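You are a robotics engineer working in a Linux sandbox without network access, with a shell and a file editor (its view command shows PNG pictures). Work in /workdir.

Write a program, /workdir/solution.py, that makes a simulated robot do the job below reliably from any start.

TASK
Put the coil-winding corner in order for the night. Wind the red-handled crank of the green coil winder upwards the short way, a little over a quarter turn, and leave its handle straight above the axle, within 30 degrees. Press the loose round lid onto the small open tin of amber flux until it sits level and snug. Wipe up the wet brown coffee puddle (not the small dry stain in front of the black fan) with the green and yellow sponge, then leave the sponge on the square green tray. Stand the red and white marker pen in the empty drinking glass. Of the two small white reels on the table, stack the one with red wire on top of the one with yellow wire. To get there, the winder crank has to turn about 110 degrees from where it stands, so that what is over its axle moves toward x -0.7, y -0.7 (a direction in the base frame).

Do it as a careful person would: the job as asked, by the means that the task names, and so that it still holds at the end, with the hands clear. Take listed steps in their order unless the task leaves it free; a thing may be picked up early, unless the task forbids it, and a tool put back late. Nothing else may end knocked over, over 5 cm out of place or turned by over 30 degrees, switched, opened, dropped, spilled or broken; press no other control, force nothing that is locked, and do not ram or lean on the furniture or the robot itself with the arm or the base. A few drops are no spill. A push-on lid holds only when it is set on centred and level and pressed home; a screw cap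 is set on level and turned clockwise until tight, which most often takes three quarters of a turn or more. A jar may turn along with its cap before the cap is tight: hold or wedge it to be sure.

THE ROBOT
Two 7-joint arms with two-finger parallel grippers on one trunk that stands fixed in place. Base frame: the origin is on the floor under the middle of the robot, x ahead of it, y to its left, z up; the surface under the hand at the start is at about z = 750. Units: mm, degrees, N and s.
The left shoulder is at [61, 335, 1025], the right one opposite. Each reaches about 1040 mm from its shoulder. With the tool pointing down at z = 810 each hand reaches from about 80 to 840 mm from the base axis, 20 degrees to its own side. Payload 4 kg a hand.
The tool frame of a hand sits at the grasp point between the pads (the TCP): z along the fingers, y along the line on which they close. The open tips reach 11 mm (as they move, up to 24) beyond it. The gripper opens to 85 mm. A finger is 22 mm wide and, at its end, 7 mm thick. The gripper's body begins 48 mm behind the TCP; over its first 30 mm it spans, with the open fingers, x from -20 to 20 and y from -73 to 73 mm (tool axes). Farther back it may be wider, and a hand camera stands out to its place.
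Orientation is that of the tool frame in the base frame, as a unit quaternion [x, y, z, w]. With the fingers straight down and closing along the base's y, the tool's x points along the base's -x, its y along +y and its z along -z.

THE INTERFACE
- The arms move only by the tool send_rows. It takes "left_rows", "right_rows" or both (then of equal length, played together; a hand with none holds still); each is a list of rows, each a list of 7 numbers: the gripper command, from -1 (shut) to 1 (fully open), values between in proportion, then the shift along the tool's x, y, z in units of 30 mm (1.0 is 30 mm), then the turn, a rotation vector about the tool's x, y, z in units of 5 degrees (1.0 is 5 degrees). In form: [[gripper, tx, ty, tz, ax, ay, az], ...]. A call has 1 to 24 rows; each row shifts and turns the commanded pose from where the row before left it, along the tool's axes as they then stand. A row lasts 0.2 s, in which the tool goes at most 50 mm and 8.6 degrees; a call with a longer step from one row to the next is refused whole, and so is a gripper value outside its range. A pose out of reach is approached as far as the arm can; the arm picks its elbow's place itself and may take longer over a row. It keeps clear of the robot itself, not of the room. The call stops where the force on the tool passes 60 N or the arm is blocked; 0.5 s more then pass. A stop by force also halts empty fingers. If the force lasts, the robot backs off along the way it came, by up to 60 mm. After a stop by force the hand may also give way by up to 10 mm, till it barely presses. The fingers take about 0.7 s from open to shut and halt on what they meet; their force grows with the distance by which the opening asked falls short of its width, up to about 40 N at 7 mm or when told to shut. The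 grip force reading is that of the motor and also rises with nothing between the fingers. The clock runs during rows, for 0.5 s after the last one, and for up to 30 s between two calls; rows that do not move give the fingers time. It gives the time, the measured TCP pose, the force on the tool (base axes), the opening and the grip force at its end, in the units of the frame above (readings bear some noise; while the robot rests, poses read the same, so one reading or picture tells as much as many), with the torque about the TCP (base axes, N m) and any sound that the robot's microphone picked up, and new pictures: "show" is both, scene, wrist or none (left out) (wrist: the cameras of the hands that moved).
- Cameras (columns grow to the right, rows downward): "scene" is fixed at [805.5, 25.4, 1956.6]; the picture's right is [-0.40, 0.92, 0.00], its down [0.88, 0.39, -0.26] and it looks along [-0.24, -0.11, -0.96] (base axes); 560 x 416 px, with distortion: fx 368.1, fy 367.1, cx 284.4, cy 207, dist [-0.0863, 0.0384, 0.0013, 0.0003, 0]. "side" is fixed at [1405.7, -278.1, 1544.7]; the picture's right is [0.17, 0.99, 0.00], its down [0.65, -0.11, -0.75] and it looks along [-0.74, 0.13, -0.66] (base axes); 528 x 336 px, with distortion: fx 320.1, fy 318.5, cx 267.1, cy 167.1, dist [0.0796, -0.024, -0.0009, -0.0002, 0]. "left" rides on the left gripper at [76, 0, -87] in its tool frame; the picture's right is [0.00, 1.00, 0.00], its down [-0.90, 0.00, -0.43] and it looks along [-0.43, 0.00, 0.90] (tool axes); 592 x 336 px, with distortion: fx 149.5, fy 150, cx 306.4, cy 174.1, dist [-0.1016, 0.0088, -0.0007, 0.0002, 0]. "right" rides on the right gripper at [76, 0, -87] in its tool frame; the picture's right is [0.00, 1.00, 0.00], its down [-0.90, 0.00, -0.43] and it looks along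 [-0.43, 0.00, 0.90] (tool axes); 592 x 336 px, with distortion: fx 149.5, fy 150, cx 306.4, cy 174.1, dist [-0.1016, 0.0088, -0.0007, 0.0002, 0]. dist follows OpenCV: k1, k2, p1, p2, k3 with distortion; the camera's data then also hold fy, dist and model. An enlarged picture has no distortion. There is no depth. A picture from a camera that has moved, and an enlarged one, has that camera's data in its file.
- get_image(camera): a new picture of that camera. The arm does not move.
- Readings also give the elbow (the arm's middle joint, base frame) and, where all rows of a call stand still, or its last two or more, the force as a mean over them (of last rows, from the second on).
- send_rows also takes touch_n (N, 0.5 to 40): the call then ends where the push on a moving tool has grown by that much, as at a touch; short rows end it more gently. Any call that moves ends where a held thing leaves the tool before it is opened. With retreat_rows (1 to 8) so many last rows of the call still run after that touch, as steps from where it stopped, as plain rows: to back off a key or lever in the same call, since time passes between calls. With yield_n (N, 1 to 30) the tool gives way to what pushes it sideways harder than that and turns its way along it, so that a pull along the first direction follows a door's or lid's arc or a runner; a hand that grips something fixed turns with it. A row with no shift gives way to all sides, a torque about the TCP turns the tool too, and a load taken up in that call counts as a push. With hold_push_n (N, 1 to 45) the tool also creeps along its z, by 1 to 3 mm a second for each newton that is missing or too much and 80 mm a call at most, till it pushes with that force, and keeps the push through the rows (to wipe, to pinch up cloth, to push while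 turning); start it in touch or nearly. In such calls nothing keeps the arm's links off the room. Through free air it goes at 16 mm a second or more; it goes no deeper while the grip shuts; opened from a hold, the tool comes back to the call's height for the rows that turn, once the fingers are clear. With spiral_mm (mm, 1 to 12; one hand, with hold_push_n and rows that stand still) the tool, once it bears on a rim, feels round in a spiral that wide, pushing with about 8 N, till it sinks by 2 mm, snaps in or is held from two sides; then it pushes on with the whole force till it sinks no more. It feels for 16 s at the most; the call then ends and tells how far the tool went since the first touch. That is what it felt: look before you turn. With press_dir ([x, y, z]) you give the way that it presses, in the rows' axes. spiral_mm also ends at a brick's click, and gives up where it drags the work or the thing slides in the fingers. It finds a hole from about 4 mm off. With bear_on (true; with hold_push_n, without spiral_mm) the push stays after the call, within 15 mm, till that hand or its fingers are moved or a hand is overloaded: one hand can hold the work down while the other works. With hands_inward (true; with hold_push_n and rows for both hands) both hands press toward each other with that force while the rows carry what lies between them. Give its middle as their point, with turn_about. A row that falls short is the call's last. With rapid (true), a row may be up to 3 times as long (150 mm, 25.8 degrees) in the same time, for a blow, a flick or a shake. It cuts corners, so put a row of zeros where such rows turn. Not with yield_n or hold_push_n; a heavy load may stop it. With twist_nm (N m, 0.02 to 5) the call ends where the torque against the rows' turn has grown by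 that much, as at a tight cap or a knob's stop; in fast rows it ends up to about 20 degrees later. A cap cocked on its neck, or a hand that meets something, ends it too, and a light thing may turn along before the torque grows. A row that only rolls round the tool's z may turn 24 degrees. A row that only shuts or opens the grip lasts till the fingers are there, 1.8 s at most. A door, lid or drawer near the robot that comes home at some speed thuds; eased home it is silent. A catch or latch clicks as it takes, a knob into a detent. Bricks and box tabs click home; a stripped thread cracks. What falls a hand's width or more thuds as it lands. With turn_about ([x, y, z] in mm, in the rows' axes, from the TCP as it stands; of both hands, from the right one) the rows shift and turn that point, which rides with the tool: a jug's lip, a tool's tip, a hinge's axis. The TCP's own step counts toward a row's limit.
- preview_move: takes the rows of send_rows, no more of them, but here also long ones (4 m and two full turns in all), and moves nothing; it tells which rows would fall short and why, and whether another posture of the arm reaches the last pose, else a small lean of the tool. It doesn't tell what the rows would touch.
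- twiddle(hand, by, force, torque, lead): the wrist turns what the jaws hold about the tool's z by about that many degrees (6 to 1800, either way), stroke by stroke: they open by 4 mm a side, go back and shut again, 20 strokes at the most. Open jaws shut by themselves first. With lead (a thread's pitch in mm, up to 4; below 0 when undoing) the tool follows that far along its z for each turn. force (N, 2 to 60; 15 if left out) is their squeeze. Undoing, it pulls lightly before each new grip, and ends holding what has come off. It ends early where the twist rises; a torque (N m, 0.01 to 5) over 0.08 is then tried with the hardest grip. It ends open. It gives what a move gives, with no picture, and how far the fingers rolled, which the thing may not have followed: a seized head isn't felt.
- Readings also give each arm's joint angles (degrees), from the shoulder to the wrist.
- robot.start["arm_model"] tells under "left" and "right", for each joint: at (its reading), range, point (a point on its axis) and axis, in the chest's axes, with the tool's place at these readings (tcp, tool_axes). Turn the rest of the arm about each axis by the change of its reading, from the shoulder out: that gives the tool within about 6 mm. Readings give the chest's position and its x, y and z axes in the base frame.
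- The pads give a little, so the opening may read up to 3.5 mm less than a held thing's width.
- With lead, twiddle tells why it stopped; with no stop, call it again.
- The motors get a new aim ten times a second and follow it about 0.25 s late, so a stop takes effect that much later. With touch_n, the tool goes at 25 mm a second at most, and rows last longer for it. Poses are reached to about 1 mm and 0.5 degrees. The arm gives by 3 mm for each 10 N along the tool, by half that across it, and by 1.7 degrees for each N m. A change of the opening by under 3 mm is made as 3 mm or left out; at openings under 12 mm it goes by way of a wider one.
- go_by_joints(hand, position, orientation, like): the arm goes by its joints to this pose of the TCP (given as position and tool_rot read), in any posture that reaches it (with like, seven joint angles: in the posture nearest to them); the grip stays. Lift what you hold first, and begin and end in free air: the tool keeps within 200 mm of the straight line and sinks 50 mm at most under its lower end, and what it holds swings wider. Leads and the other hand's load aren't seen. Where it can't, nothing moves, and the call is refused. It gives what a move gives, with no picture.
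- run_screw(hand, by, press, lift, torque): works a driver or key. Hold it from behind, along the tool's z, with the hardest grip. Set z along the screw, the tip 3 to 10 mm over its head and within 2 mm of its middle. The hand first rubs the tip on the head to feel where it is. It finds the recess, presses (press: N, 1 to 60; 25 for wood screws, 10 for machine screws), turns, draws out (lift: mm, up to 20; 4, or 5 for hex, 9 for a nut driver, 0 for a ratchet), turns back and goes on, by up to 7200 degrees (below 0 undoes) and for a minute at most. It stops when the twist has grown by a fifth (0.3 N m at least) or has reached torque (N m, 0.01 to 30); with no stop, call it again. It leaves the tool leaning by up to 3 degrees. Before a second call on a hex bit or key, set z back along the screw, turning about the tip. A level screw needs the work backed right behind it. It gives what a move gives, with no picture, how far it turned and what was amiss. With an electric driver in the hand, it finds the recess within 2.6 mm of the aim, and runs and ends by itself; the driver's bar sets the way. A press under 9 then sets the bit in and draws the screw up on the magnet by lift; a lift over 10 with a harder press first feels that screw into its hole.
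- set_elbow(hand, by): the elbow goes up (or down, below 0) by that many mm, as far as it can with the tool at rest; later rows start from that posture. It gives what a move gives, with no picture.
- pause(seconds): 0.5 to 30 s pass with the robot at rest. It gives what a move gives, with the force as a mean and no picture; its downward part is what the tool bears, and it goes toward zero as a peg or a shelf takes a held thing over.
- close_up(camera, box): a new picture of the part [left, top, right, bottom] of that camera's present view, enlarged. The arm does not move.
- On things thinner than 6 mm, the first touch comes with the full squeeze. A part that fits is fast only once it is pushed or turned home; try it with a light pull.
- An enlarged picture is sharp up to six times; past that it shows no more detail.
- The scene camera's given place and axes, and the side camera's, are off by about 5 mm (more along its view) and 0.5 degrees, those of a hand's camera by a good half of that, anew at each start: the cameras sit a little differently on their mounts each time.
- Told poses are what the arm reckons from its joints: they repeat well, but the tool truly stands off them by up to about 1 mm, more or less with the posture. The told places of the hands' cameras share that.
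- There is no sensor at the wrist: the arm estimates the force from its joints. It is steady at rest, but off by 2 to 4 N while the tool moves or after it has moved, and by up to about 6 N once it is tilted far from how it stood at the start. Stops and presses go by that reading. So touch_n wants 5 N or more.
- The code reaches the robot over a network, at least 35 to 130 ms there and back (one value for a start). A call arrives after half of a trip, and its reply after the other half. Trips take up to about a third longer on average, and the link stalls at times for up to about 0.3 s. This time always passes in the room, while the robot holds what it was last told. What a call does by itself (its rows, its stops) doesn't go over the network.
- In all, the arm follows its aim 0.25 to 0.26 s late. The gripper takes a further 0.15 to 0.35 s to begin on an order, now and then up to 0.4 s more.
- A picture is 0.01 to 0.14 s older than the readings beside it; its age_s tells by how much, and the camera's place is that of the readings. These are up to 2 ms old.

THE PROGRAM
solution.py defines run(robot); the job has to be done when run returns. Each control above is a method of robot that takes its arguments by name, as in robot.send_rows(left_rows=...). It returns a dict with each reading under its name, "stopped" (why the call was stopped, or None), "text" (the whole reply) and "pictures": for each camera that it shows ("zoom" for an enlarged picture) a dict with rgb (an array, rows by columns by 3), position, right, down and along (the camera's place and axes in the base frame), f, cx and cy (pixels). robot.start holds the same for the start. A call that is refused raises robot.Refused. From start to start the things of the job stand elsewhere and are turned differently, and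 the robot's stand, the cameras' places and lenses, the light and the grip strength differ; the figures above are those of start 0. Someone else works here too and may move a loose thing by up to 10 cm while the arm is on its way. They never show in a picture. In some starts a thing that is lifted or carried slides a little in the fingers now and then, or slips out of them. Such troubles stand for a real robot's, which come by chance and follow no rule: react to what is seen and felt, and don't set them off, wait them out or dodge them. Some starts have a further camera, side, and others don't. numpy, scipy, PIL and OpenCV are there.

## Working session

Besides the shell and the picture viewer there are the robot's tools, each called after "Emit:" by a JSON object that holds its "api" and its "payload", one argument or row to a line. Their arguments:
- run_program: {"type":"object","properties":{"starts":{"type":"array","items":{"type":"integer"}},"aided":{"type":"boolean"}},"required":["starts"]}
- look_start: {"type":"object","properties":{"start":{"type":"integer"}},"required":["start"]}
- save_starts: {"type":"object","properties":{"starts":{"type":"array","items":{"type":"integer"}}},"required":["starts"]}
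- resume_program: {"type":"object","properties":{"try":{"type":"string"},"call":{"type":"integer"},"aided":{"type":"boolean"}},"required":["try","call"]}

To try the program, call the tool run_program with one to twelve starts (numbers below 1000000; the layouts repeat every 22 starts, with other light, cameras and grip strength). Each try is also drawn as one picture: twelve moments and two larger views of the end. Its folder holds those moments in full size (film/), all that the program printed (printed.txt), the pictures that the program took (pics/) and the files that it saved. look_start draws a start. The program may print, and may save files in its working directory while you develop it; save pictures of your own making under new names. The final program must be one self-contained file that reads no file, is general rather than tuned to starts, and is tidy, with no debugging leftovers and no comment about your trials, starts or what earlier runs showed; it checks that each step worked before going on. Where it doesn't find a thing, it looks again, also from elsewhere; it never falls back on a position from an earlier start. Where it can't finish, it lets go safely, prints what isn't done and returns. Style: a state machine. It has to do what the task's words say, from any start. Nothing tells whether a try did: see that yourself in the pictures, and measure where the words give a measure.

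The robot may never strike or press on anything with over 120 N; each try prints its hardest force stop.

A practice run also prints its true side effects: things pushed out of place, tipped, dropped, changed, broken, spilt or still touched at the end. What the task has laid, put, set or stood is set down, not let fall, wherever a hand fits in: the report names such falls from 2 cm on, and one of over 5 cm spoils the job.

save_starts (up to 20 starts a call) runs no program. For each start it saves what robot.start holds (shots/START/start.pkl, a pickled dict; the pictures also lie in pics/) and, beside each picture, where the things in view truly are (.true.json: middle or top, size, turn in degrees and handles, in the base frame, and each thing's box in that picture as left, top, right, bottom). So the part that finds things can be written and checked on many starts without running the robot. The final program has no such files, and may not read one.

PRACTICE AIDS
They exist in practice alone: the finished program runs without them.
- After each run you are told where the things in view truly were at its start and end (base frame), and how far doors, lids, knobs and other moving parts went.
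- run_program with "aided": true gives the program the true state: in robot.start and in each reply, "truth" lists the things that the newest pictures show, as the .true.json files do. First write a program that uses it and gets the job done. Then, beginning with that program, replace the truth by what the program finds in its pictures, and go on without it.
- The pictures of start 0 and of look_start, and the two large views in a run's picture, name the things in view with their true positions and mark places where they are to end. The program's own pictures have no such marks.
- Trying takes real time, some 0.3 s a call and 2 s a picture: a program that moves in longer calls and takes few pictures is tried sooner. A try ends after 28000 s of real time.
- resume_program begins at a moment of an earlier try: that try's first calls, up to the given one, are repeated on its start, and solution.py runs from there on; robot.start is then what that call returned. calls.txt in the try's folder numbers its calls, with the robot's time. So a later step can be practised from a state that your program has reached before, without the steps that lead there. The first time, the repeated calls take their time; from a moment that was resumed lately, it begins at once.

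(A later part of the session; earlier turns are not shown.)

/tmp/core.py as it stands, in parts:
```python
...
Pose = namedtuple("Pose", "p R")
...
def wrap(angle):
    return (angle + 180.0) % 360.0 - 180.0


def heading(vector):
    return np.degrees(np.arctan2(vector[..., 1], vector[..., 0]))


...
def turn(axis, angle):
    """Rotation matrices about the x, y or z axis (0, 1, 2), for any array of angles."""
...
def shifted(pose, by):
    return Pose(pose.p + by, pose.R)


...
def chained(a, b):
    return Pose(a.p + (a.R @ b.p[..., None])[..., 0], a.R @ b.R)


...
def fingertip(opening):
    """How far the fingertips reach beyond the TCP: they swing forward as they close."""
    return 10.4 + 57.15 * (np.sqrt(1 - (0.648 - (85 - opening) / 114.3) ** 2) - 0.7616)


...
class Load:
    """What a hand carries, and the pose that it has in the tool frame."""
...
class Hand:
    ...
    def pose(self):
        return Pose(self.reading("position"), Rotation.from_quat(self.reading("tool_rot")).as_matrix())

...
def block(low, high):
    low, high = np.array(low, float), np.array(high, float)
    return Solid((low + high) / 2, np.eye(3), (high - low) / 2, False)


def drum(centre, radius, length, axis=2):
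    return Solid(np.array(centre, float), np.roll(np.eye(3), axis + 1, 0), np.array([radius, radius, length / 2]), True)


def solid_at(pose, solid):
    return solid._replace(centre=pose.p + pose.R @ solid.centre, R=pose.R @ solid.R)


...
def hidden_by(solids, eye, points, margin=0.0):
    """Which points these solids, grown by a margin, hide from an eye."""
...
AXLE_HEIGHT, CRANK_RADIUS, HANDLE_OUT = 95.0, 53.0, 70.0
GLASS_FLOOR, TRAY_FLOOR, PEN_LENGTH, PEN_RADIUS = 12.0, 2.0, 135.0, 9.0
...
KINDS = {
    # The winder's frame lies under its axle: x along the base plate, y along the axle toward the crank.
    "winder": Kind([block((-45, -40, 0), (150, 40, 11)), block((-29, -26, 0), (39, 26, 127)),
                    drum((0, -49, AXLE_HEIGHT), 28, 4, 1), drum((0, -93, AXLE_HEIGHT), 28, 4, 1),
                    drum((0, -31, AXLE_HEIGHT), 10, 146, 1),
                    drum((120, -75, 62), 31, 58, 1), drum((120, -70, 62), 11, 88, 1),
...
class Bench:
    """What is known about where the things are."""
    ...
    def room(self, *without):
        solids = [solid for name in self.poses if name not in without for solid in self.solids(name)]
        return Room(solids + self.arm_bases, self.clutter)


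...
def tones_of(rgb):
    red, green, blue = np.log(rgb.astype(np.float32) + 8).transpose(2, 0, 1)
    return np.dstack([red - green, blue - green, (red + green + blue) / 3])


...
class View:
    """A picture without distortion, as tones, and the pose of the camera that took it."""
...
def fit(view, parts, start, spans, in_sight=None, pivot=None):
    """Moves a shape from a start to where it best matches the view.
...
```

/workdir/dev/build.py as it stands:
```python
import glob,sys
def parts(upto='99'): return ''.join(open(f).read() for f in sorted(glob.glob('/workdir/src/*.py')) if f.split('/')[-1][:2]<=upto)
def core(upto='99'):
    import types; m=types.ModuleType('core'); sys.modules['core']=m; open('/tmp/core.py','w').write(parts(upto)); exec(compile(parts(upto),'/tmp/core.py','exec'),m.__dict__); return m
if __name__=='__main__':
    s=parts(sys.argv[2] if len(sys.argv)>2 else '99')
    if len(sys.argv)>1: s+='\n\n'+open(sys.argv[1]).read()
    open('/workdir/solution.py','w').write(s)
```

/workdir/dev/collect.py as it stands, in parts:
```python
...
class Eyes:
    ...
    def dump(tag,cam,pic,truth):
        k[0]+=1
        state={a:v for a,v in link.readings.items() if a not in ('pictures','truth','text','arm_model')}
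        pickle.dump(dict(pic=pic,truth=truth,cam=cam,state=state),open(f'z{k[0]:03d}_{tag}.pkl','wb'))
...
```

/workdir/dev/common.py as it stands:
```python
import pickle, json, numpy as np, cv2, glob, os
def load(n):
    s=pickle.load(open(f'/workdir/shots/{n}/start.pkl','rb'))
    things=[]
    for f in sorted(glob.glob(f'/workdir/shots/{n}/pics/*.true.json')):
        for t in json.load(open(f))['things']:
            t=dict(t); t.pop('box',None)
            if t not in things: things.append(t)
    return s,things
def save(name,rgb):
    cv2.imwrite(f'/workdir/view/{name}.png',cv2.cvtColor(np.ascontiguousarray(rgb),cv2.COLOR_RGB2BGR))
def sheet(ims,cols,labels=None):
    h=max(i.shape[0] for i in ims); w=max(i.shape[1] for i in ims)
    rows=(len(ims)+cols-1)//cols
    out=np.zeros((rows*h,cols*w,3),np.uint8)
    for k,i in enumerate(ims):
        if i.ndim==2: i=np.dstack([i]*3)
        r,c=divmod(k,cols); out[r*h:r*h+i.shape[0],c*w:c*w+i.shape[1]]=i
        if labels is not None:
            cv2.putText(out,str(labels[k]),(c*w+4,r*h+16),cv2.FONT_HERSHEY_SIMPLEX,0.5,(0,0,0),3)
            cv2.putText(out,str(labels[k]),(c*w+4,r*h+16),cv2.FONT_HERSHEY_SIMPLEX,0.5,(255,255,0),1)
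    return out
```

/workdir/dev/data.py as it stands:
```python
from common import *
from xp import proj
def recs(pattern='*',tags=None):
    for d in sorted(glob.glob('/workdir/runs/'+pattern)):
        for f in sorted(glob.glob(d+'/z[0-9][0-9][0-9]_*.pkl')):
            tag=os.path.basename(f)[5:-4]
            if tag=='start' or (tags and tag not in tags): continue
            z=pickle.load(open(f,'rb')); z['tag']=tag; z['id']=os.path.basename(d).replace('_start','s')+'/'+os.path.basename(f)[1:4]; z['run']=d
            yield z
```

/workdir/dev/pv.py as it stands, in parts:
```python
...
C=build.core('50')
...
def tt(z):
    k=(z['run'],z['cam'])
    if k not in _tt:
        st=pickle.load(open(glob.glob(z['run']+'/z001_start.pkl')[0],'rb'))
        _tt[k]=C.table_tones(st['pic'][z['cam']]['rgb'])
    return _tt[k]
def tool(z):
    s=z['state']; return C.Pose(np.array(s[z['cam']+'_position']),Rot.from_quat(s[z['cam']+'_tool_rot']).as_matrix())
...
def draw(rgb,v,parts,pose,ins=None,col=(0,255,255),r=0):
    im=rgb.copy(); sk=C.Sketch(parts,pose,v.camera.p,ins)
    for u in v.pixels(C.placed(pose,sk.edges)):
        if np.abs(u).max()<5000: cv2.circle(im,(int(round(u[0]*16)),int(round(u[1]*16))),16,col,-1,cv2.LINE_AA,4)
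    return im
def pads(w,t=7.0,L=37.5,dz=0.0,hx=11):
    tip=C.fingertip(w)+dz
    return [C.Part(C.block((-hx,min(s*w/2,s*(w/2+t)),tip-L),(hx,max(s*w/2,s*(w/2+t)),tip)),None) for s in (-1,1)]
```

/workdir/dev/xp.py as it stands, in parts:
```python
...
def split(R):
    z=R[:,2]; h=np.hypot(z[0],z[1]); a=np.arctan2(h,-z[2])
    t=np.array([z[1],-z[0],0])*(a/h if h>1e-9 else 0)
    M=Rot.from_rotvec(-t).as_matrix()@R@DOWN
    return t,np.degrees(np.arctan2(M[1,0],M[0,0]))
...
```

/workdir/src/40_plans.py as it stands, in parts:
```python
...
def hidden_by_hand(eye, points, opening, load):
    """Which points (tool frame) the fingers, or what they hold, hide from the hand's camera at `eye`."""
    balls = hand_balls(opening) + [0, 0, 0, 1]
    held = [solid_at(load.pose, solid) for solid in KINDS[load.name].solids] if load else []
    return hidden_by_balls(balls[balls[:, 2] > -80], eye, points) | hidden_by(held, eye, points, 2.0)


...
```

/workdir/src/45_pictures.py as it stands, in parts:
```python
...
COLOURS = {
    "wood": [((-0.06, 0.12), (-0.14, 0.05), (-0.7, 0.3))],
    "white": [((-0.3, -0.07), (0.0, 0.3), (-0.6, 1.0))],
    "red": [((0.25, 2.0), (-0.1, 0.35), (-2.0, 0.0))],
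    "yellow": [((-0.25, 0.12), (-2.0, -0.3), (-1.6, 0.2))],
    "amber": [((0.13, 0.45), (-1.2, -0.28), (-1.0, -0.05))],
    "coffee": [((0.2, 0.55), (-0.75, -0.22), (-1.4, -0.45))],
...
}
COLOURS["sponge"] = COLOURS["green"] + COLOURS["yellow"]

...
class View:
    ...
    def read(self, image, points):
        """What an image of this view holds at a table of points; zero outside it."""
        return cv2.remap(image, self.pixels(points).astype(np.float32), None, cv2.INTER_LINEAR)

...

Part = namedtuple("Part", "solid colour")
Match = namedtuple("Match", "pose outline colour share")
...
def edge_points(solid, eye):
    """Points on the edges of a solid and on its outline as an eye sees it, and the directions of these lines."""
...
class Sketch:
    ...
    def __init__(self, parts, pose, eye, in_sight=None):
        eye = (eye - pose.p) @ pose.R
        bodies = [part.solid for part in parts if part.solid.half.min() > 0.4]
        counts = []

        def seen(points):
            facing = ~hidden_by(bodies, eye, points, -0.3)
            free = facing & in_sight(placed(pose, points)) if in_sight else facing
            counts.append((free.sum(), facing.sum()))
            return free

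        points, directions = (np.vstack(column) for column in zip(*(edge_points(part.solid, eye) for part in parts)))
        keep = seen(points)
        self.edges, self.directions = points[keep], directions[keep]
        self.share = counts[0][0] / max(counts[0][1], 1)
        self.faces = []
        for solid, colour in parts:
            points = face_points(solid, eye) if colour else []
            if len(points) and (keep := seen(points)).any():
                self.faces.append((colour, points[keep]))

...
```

```bash
cd /workdir; cat runs/012_start51/log.txt runs/012_start51/printed.txt | cut -c1-150; cat runs/012_start27/log.txt runs/012_start27/printed.txt | cut -c1-150; cd dev; python3 - <<'E'
from data import *
ims=[];lab=[]
for z in list(recs('012*',['lid','lid_held','tin','redreel','yellowreel','glass','pen','puddle','winder_wide'])):
    if (z['run'][-2:],z['cam']) in (('51','left'),('27','right')) or z['tag']=='lid':
        im=z['pic']['rgb'][:,100:492]; ims.append(cv2.resize(im,None,fx=.5,fy=.5,interpolation=cv2.INTER_AREA)); lab.append(z['id'][3:]+z['tag'][:6])
save('z',sheet(ims,7,lab))
E
```

```text
layout 7
[7] TURN_CRANK
[41] TAKE_LID
  held lid off [0.4 0.3 0.3] tilt 1 w=56.8 t=61.3
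lid -5.0 False [-2.6 -1.4 11.1]
[81] TAKE_SPONGE
rub True -1.9 [0.1 0.1 3.3] 144 2
    [-1.4  0.8  3.3]
rub True -2.7 [-0.5 -1.4  3.7] 144 0
    [1.9 1.3 3.5]
[138] TAKE_SPONGE
set sponge -2.6 [ 0.3 -0.9  3.4]
[158] TAKE_PEN
  held pen off [ 0.5 -0.8  1.1] tilt 1 w=20.0 t=172.1
  held pen off [-0.3  0.1  0.8] tilt 90 w=20.0 t=183.3
set pen 0.3 [ 0.6 -0.2  3.4]
[204] TAKE_REEL
  held red reel off [ 5.4 -0.1 22.2] tilt 4 w=55.9 t=259.8
  held red reel off [0.1 1.2 0.4] tilt 4 w=55.9 t=267.6
set red reel 1.8 [-1.8 -0.7  1.3]
[278] REVIEW
layout 5
[6] TURN_CRANK
[35] TAKE_LID
  held lid off [ 0.2  0.  -0.2] tilt 1 w=57.3 t=53.4
   ! 64.2 ['heard: snap'] 
lid -6.2 True [-2.  -0.9 10.9]
[70] TAKE_SPONGE
rub True -2.8 [-0.8  0.1  4. ] 144 2
    [-1.1  1.8  3.3]
rub True -4.7 [-1.1 -0.4  4.5] 112 0
    [-1.8  2.8  4.1]
[118] TAKE_SPONGE
set sponge -2.5 [-0.8  0.2  4. ]
[136] TAKE_PEN
  held pen off [ 0.5 -0.6 -1. ] tilt 90 w=20.0 t=160.0
set pen 0.0 [-0.4  0.2 -0.3]
[180] TAKE_REEL
set red reel -0.1 [0.5 0.1 1.2]
[256] REVIEW
```

View /workdir/view/z.png

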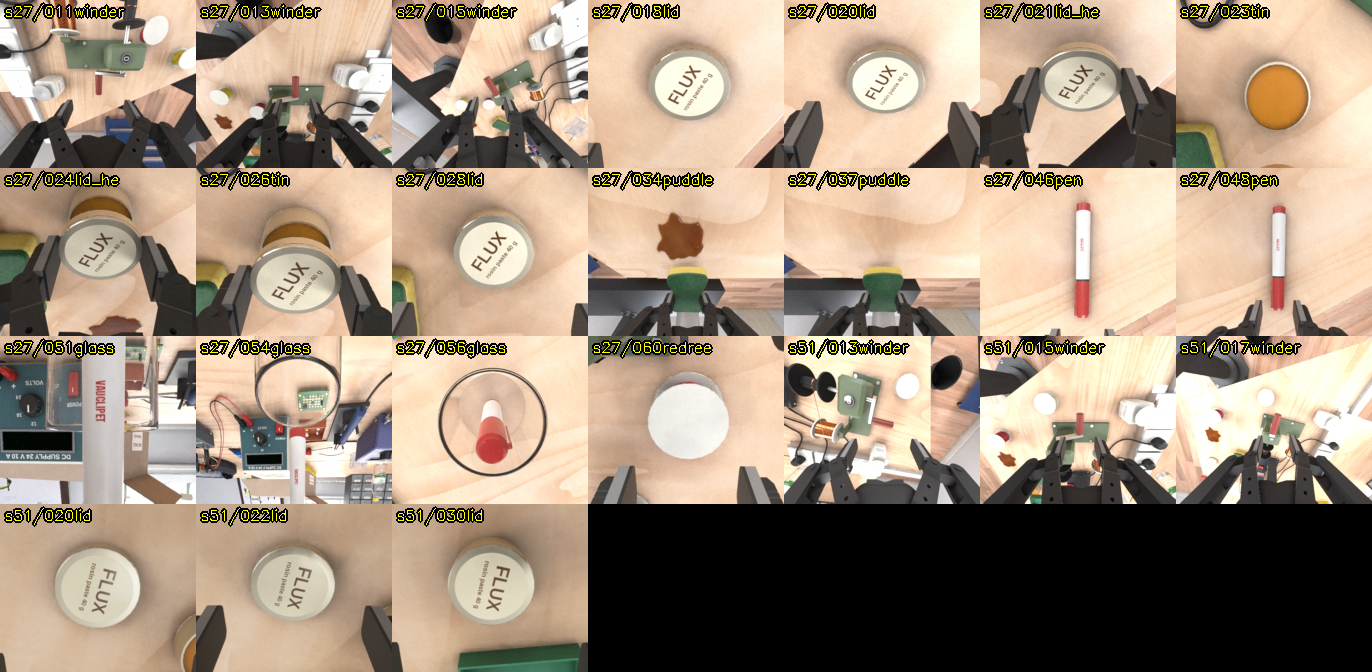

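```bash
cd /workdir
cd dev; cat >> pv.py <<'E'
MR=np.array([[0,-.9028,-.4301],[1,0,0],[0,-.4301,.9028]]); MOUNT=C.Pose(np.array([76.4,0,-86.55]),MR)
def hview(z,delta=np.zeros(3),T=None):
    """wrist view with camera from the tool reading"""
    p=z['pic']; T=T or tool(z)
    return C.View(C.tones_of(p['rgb'])-tt(z),C.chained(T,C.shifted(MOUNT,delta)),p['f'],(p['cx'],p['cy']))
I=C.Pose(np.zeros(3),np.eye(3))
E
cat > t2.py <<'E'
from pv import *
R=list(recs('011*',['pads'])); V=[hview(z,T=I) for z in R]
def go(**k):
    ms=[C.fit(v,pads(z['state'][z['cam']+'_grip_width'],**k),I,(5,5,5,0,0,0)) for z,v in zip(R,V)]
    d=-np.array([m.pose.p for m in ms]).reshape(-1,2,2,3)
    print(k,'outline %.3f min %.2f'%(np.mean([m.outline for m in ms]),min(m.outline for m in ms)),'mean',d.mean((0,1,2)).round(1),'sd',d.std((0,1,2)).round(1),'rep',np.abs(d[:,0]-d[:,1]).max((0,1)).round(2)); return ms
for k in (dict(),dict(t=6.5),dict(t=7.5),dict(L=36.5),dict(L=38.5),dict(hx=10.5),dict(hx=11.5)): ms=go(**k)
ms=go()
save('z',sheet([cv2.resize(draw(R[i]['pic']['rgb'],V[i],pads(85.1),ms[i].pose),None,fx=1.2,fy=1.2) for i in (0,7)],2))
E
python3 t2.py
```

```text
{} outline 0.751 min 0.67 mean [-0.6 -0.3 -0.4] sd [2.1 1.6 2.5] rep [0.34 0.11 0.27]
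{'t': 6.5} outline 0.772 min 0.69 mean [-0.8 -0.3 -0.3] sd [2.1 1.6 2.5] rep [0.42 0.1  0.29]
{'t': 7.5} outline 0.720 min 0.60 mean [-0.3 -0.3 -0.4] sd [2.2 1.6 2.5] rep [0.44 0.07 0.27]
{'L': 36.5} outline 0.762 min 0.66 mean [-0.6 -0.3  0.5] sd [2.1 1.6 2.5] rep [0.19 0.07 0.26]
{'L': 38.5} outline 0.722 min 0.63 mean [-0.6 -0.3 -1.2] sd [2.1 1.6 2.5] rep [0.24 0.13 0.3 ]
{'hx': 10.5} outline 0.758 min 0.68 mean [-0.9 -0.3 -0.3] sd [2.1 1.6 2.5] rep [0.3  0.14 0.35]
{'hx': 11.5} outline 0.703 min 0.62 mean [-0.4 -0.3 -0.4] sd [2.2 1.6 2.5] rep [0.39 0.21 0.28]
{} outline 0.751 min 0.67 mean [-0.6 -0.3 -0.4] sd [2.1 1.6 2.5] rep [0.34 0.11 0.27]
```

View /workdir/view/z.png

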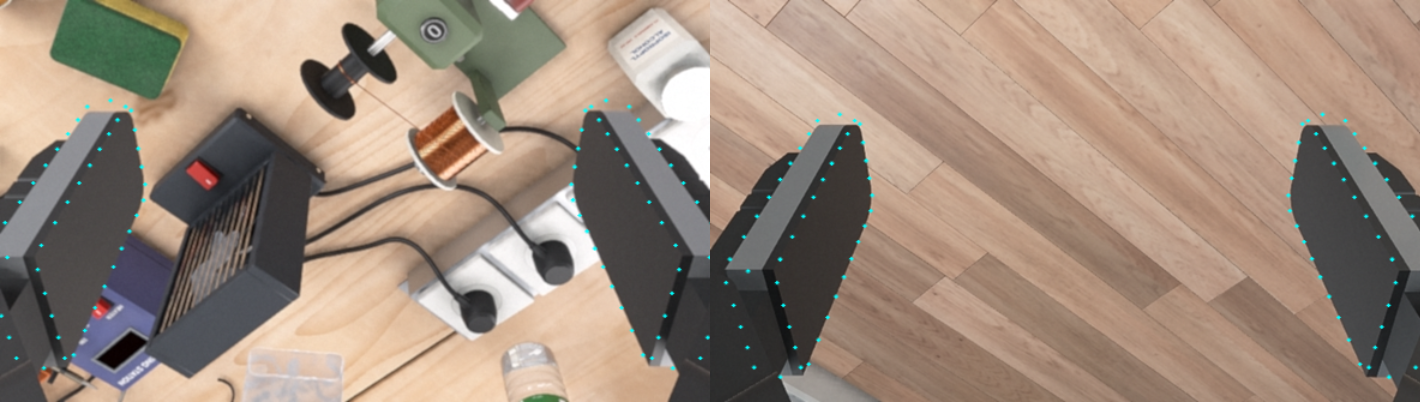

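```bash
cd /workdir; python3 - <<'E'
p='/workdir/src/45_pictures.py'; s=open(p).read()
s=s.replace('''Part = namedtuple("Part", "solid colour")''','''Part = namedtuple("Part", "solid colour outlined", defaults=(None, True))''')
s=s.replace('''zip(*(edge_points(part.solid, eye) for part in parts)))''','''zip(*(edge_points(part.solid, eye) for part in parts if part.outlined)))''')
s=s.replace("for solid, colour in parts:","for solid, colour, _ in parts:")
s=s.replace('''COLOURS["sponge"] = COLOURS["green"] + COLOURS["yellow"]''','''COLOURS["green or yellow"] = COLOURS["green"] + COLOURS["yellow"]
COLOURS["red or white"] = COLOURS["red"] + COLOURS["white"]''')
s=s.replace('''"amber": [((0.13, 0.45), (-1.2, -0.28), (-1.0, -0.05))]''','''"amber": [((0.08, 0.45), (-1.4, -0.28), (-1.0, 0.0))]''')
open(p,'w').write(s)
E
cat > src/48_looks.py <<'E'


def disc(radius, z):
    return drum((0, 0, z), radius, 0)


def reel_look(wire):
    return [Part(drum((0, 0, 1.2), 29, 2.4)), Part(drum((0, 0, 34.8), 29, 2.4)), Part(disc(29, 36.05), "blank", False),
            Part(drum((0, 0, 18), 22.5, 31), wire)]


def pad_look(opening):
    """The two finger pads, in the tool frame."""
    tip = fingertip(opening)
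    return [Part(block((-10.7, y, tip - 37), (10.7, y + 6.5, tip))) for y in (-opening / 2 - 6.5, opening / 2)]


# How the things look, in the frames of KINDS.
LOOKS = {
    "winder": [Part(block((-45, -40, 0), (150, 40, 10)), "olive"), Part(block((-27, -25, 10), (38, 25, 124)), "olive"),
               Part(drum((0, -49, AXLE_HEIGHT), 27.5, 3, 1), "black"), Part(drum((0, -93, AXLE_HEIGHT), 27.5, 3, 1), "black"),
               Part(drum((120, -75, 62), 30, 56, 1), None, False)],
    "tray": [Part(block((-50, -50, 0), (50, 50, 2)), "green", False)] + [
        Part(solid_at(Pose(np.zeros(3), turn(2, yaw)), block((48, -50, 0), (50, 50, 20))), "green") for yaw in (0, 90, 180, 270)],
    "sponge": [Part(block((-45, -30, 0), (45, 30, 32)), "green or yellow")],
    "tin": [Part(drum((0, 0, 11), 27, 22)), Part(disc(25.2, 22.05)), Part(disc(18, 22.05), "amber", False)],
    "lid": [Part(drum((0, 0, 4.3), 29, 8.6)), Part(disc(24.5, 9)), Part(disc(16, 9), "printed", False)],
    "pen": [Part(drum((0, 0, PEN_RADIUS), PEN_RADIUS, PEN_LENGTH, 0))] + [
        Part(drum((x, 0, PEN_RADIUS), PEN_RADIUS, length, 0), colour, False)
        for x, length, colour in ((-64, 7, "red"), (-38, 42, "red or white"), (0, 30, "white"), (38, 42, "red or white"), (64, 7, "red"))],
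    "glass": [Part(disc(40, 92)), Part(disc(37.7, 92))],
    "red reel": reel_look("red"),
    "yellow reel": reel_look("yellow"),
}
HANDLE_LOOK = [Part(drum((0, 0, 0), 8.8, 57, 1), "red")]
E
cd dev; cat >> pv.py <<'E'
import truth as TR
_dl={}
def delta(z):
    k=(z['run'],z['cam'])
    try: D=pickle.load(open('/tmp/deltas.pkl','rb'))
    except Exception: D={}
    if k not in D:
        ds=[]
        for y in recs(z['run'].split('/')[-1]):
            if y['cam']!=z['cam'] or y['tag']=='survey': continue
            w=y['state'][y['cam']+'_grip_width']
            if w<70 or (y.get('loads') or {}).get(y['cam']): continue
            m=C.fit(hview(y,T=I),C.pad_look(w),I,(5,5,5,0,0,0))
            if m.share>.9 and m.outline>.45: ds.append(-m.pose.p)
        D[k]=np.median(ds,0) if ds else np.zeros(3); pickle.dump(D,open('/tmp/deltas.pkl','wb'))
    return D[k]
NAMES={'redreel':'red reel','yellowreel':'yellow reel'}
def sight(z,name):
    """in_sight for a recorded wrist picture"""
    T=tool(z); L=z['loads'][z['cam']]; load=L and L[0]!=name and C.Load(L[0],C.Pose(L[1],L[2])); w=z['state'][z['cam']+'_grip_width']
    b=C.Bench([]); b.poses={k:C.Pose(*v) for k,v in z['poses'].items()}; b.crank=z['crank']
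    solids=b.room(name,*([L[0]] if L else [])).solids; e=MOUNT.p+delta(z); eye=T.p+T.R@e
    return lambda P: ~C.hidden_by_hand(e,(P-T.p)@T.R,w,load or None)&~C.hidden_by(solids,eye,P)
E
cat > t5.py <<'E'
from pv import *
import sys
rng=np.random.default_rng(1)
for tag in sys.argv[1].split(','):
    name=NAMES.get(tag.split('_')[0],tag.split('_')[0]); out=[]; ims=[]; t0=time.time()
    for z in recs('*',[tag]):
        if 'poses' not in z or z['run'].endswith('start15'): continue
        P=C.Pose(*z['poses'][name]); v=hview(z,delta(z)); ins=sight(z,name)
        if name=='pen' and P.p[2]>755: continue
        yaw=8*(len(C.KINDS[name].alike)<5)
        s=C.Pose(P.p+np.r_[rng.uniform(-10,10,2),0],C.turn(2,rng.uniform(-.5,.5)*yaw)@P.R)
        m=C.fit(v,C.LOOKS[name],s,(14,14,0,0,0,yaw),ins)
        T=tool(z); e=m.pose.p-P.p; f=T.R[:,0]*[1,1,0]; f/=np.linalg.norm(f); ray=P.p-v.camera.p
        out.append((e@f,e@np.cross(f,C.UP),C.wrap(C.heading(m.pose.R[:,0])-C.heading(P.R[:,0])),m.outline,m.colour,m.share,np.degrees(np.arccos(-ray[2]/np.linalg.norm(ray)))))
        im=draw(z['pic']['rgb'],v,C.LOOKS[name],m.pose,ins)[:,100:492]; ims.append((im,z['id']+' %.1f o%.2f c%.2f s%.2f'%(np.hypot(*e[:2]),m.outline,m.colour,m.share)))
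    o=np.array(out); err=np.hypot(o[:,0],o[:,1]); ok=err<3
    print(f'{tag:12s} n={len(o)} ok={ok.sum()} mean',o[ok,:3].mean(0).round(2),'sd',o[ok,:3].std(0).round(2),'outline',np.percentile(o[ok,3],[0,10,50]).round(2),'colour',np.percentile(o[ok,4],[0,10,50]).round(2),'t %.2f'%((time.time()-t0)/len(o)))
    for i in np.flatnonzero(~ok)[:5]: print('     bad',ims[i][1],'slant %.0f'%o[i,6])
    idx=list(np.argsort(-err)[:2])+list(np.argsort(o[:,3]+~ok)[:1])+[int(np.argsort(o[:,3])[len(o)//2])]
    save('z_'+tag,sheet([ims[i][0] for i in idx],4,[ims[i][1] for i in idx]))
save('z',np.vstack([cv2.imread(f'/workdir/view/z_{t}.png')[...,::-1] for t in sys.argv[1].split(',')]))
E
rm -f /tmp/deltas.pkl; python3 t5.py lid,tin,redreel
```

```text
lid          n=50 ok=49 mean [-1.23  0.14  0.  ] sd [0.61 0.45 0.  ] outline [0.61 0.66 0.76] colour [0.89 0.91 0.95] t 0.57
     bad 012s27/020 3.2 o0.92 c0.98 s1.00 slant 35
tin          n=32 ok=32 mean [-1.    0.33  0.  ] sd [0.83 0.43 0.  ] outline [0.54 0.85 0.93] colour [0.58 0.85 1.  ] t 0.07
redreel      n=72 ok=69 mean [-0.99  0.4   0.  ] sd [0.68 0.59 0.  ] outline [0.69 0.73 0.85] colour [0.02 0.36 0.79] t 0.16
     bad 009s12/068 10.9 o0.29 c0.07 s1.00 slant 37
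     bad 009s16/137 3.0 o0.77 c0.43 s0.99 slant 36
     bad 010s34/061 4.1 o0.74 c1.00 s0.97 slant 64
```

View /workdir/view/z.png

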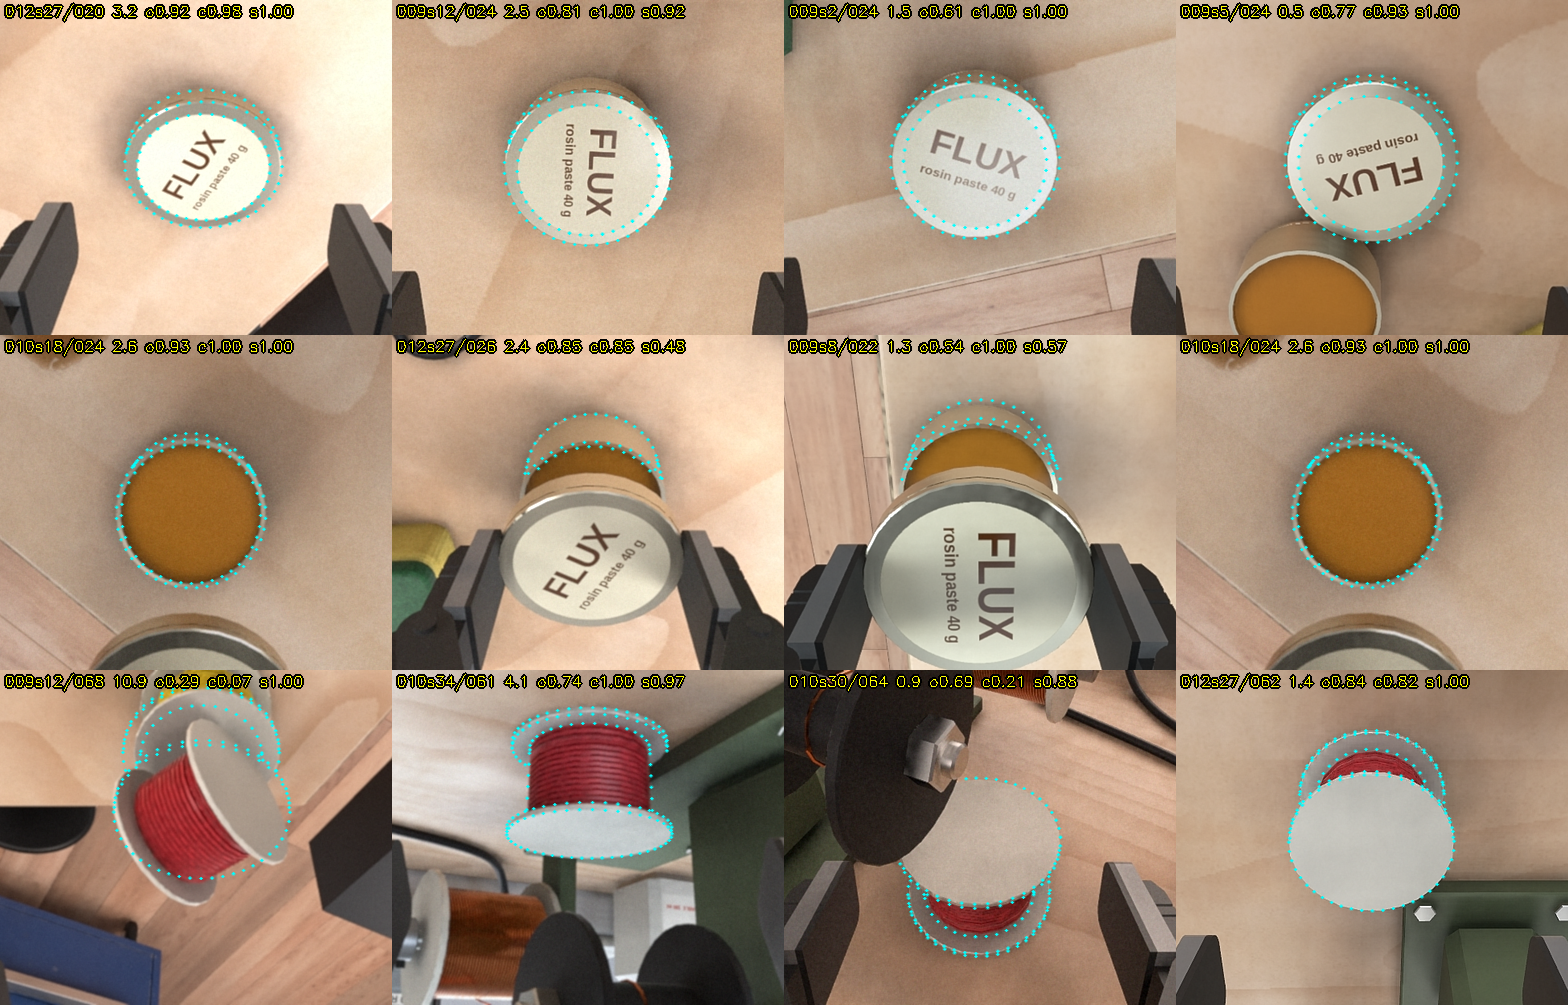

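```bash
cd /workdir; tail -8 runs/009_start12/log.txt | cut -c1-170; cd dev; python3 - <<'E'
from pv import *
ims=[];lab=[]
for z in recs('009_start12'):
    k=int(z['id'][-3:])
    if 62<=k<=72:
        T=[(t['centre'],t['tilt']) for t in (z['truth'] or []) if t['name']=='wire reel']
        print(k,z['tag'],z['cam'],z['state']['t'],z['state']['left_grip_width'],np.round(z['state']['left_position']),T)
        if z['cam']!='scene': ims.append(cv2.resize(z['pic']['rgb'],None,fx=.45,fy=.45,interpolation=cv2.INTER_AREA)); lab.append(k)
save('z',sheet(ims,5,lab))
E
tail -32 ../runs/009_start12/calls.txt | cut -c1-130 | head -20
```

```text
  held red reel off [ 0.9 -1.3  1.2] tilt 0 w=57.3 t=224.6
  swing right 5s
  held red reel off [  2.8  -1.1 -19.4] tilt 73 w=57.3 t=234.6
set red reel 14.4 [-2.4  0.  -2.8]
  swing left 2s
  MOVED red reel by [-1.  4. -3.] t=252.8 hands [124, 914]
[253] REVIEW
  swing left 8s
62 yellowreel_wide right 232.3 85.1 [ 330.  470. 1148.] [([256.0, 253.0, 821.0], 73), ([303.0, 373.0, 768.0], 0)]
63 yellowreel right 232.3 85.1 [ 330.  470. 1148.] [([256.0, 253.0, 821.0], 73), ([303.0, 373.0, 768.0], 0)]
64 redreel_held right 234.6 85.1 [ 330.  470. 1148.] [([296.0, 357.0, 854.0], 73), ([303.0, 373.0, 768.0], 0)]
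65 yellowreel_wide right 234.6 85.1 [ 330.  470. 1148.] [([296.0, 357.0, 854.0], 73), ([303.0, 373.0, 768.0], 0)]
66 yellowreel right 234.6 85.1 [ 330.  470. 1148.] [([296.0, 357.0, 854.0], 73), ([303.0, 373.0, 768.0], 0)]
67 redreel_wide left 252.8 85.1 [319. 347. 920.] [([302.0, 378.0, 815.0], 90), ([303.0, 373.0, 768.0], 0)]
68 redreel left 252.8 85.1 [319. 347. 920.] [([302.0, 378.0, 815.0], 90), ([303.0, 373.0, 768.0], 0)]
69 survey left 262.0 85.1 [ 330.  470. 1150.] [([302.0, 378.0, 815.0], 90), ([303.0, 373.0, 768.0], 0)]
70 survey right 262.0 85.1 [ 330.  470. 1150.] [([302.0, 378.0, 815.0], 90), ([303.0, 373.0, 768.0], 0)]
71 survey scene 262.0 85.1 [ 330.  470. 1150.] [([302.0, 378.0, 815.0], 90), ([303.0, 373.0, 768.0], 0)]
72 survey scene 262.0 85.1 [ 330.  470. 1150.] [([302.0, 378.0, 815.0], 90), ([303.0, 373.0, 768.0], 0)]
187 227.6 s send_rows
188 229.7 s go_by_joints
189 229.8 s preview_move
190 232.3 s send_rows
191 232.4 s close_up
192 232.5 s close_up
193 232.6 s preview_move
194 234.6 s send_rows
195 234.7 s close_up
196 234.8 s close_up
197 234.8 s close_up
198 236.4 s send_rows
199 237.7 s send_rows
200 238.9 s send_rows
201 241.1 s send_rows
202 241.3 s preview_move
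203 247.5 s send_rows
204 248.7 s send_rows
205 251.0 s go_by_joints
206 251.2 s preview_move
```

View /workdir/view/z.png

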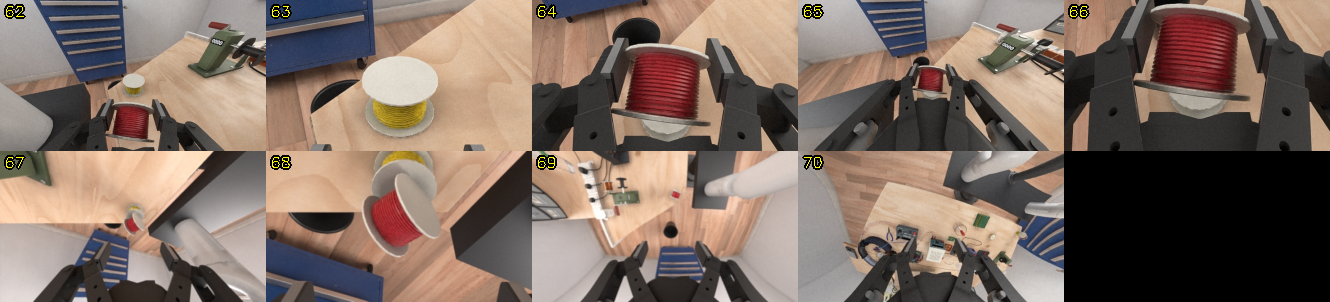

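```bash
cd /workdir
cd dev; cat > t6.py <<'E'
from pv import *
A=[];B=[];K=[];S=[]
for z in recs('*',['lid','tin','redreel','yellowreel']):
    if 'poses' not in z or z['run'].endswith('start15'): continue
    name=NAMES.get(z['tag'],z['tag']); P=C.Pose(*z['poses'][name])
    if P.p[2]>751: continue
    v=hview(z,delta(z)); ins=sight(z,name)
    m=C.fit(v,C.LOOKS[name],P,(4,4,5,0,0,0),ins)
    if m.outline<.6 or m.share<.8: continue
    T=tool(z); e=(m.pose.p-P.p)@T.R; ray=(P.p-v.camera.p)@T.R
    if np.abs(e).max()>6: continue
    A.append([*e,ray[0]/ray[2],np.linalg.norm(ray),m.outline]); K.append(name[-4:]); S.append(z['run'][-2:]+z['cam'][0])
A=np.array(A);K=np.array(K);S=np.array(S)
for k in set(K):
    for nm,sel in (('straight',A[:,3]>-.3),('oblique',A[:,3]<=-.3)):
        a=A[(K==k)&sel]
        if len(a): print(k,nm,len(a),a.mean(0).round(2),a[:,:3].std(0).round(2))
print({s:A[S==s,:3].mean(0).round(1).tolist() for s in ('51r','27r','12r','12l','t0r')})
E
python3 t6.py;  python3 t5.py winder_wide,tray,sponge,pen,glass
```

```text
reel straight 26 [-1.1000e+00  2.9000e-01  7.9000e-01 -1.2000e-01  2.2438e+02  8.6000e-01] [0.7  0.81 0.73]
reel oblique 71 [ -1.2    0.44   0.75  -0.43 214.98   0.88] [0.71 0.58 0.84]
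lid oblique 34 [ -2.28   0.2    2.55  -0.45 186.82   0.86] [0.63 0.42 0.73]
tin straight 16 [-8.8000e-01  3.4000e-01 -2.0000e-01 -1.8000e-01  1.9758e+02  9.6000e-01] [0.78 0.41 0.57]
{'51r': [-2.0, 0.3, 1.7], '27r': [-2.6, 0.8, 1.6], '12r': [-1.9, 0.3, 0.8], '12l': [-2.7, 0.9, 1.2], 't0r': [-1.1, 0.1, 0.3]}
winder_wide  n=51 ok=49 mean [ 0.25 -0.53 -0.09] sd [0.89 1.02 0.62] outline [0.3  0.36 0.4 ] colour [0.59 0.63 0.74] t 0.32
     bad 010s18/016 3.4 o0.42 c0.70 s0.84 slant 24
     bad 012s27/015 3.0 o0.48 c0.67 s0.78 slant 23
tray         n=32 ok=32 mean [-0.9   0.42 -0.03] sd [0.88 0.59 0.38] outline [0.48 0.51 0.76] colour [0.9  0.94 0.99] t 0.24
sponge       n=48 ok=45 mean [ 0.51 -0.21 -0.41] sd [1.43 1.24 0.6 ] outline [0.21 0.27 0.4 ] colour [0.97 1.   1.  ] t 0.14
     bad 009s1/026 3.3 o0.49 c1.00 s1.00 slant 19
     bad 010s14/044 3.5 o0.51 c1.00 s0.61 slant 19
     bad 010s21/030 3.5 o0.45 c1.00 s1.00 slant 19
pen          n=40 ok=34 mean [-0.5  -0.01 -0.18] sd [1.12 1.63 0.46] outline [0.6  0.62 0.67] colour [0.83 0.92 0.94] t 0.14
     bad 009s1/051 3.3 o0.62 c0.98 s1.00 slant 7
     bad 009s2/042 6.2 o0.64 c0.95 s1.00 slant 24
     bad 009s2/044 4.8 o0.61 c0.96 s1.00 slant 21
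     bad 010s38/050 7.0 o0.74 c0.95 s0.51 slant 24
     bad 012s27/046 3.4 o0.59 c0.98 s1.00 slant 5
glass        n=48 ok=36 mean [-0.92  0.2   0.  ] sd [0.78 0.75 0.  ] outline [0.55 0.61 0.89] colour [0.55 0.61 0.89] t 0.13
     bad 008s0/047 19.8 o0.76 c0.76 s0.31 slant 64
     bad 009s1/056 7.5 o0.74 c0.74 s0.62 slant 62
     bad 009s12/050 6.7 o0.25 c0.25 s0.17 slant 14
     bad 009s16/083 6.4 o0.85 c0.85 s0.67 slant 56
     bad 009s5/058 7.9 o0.79 c0.79 s0.64 slant 63
```

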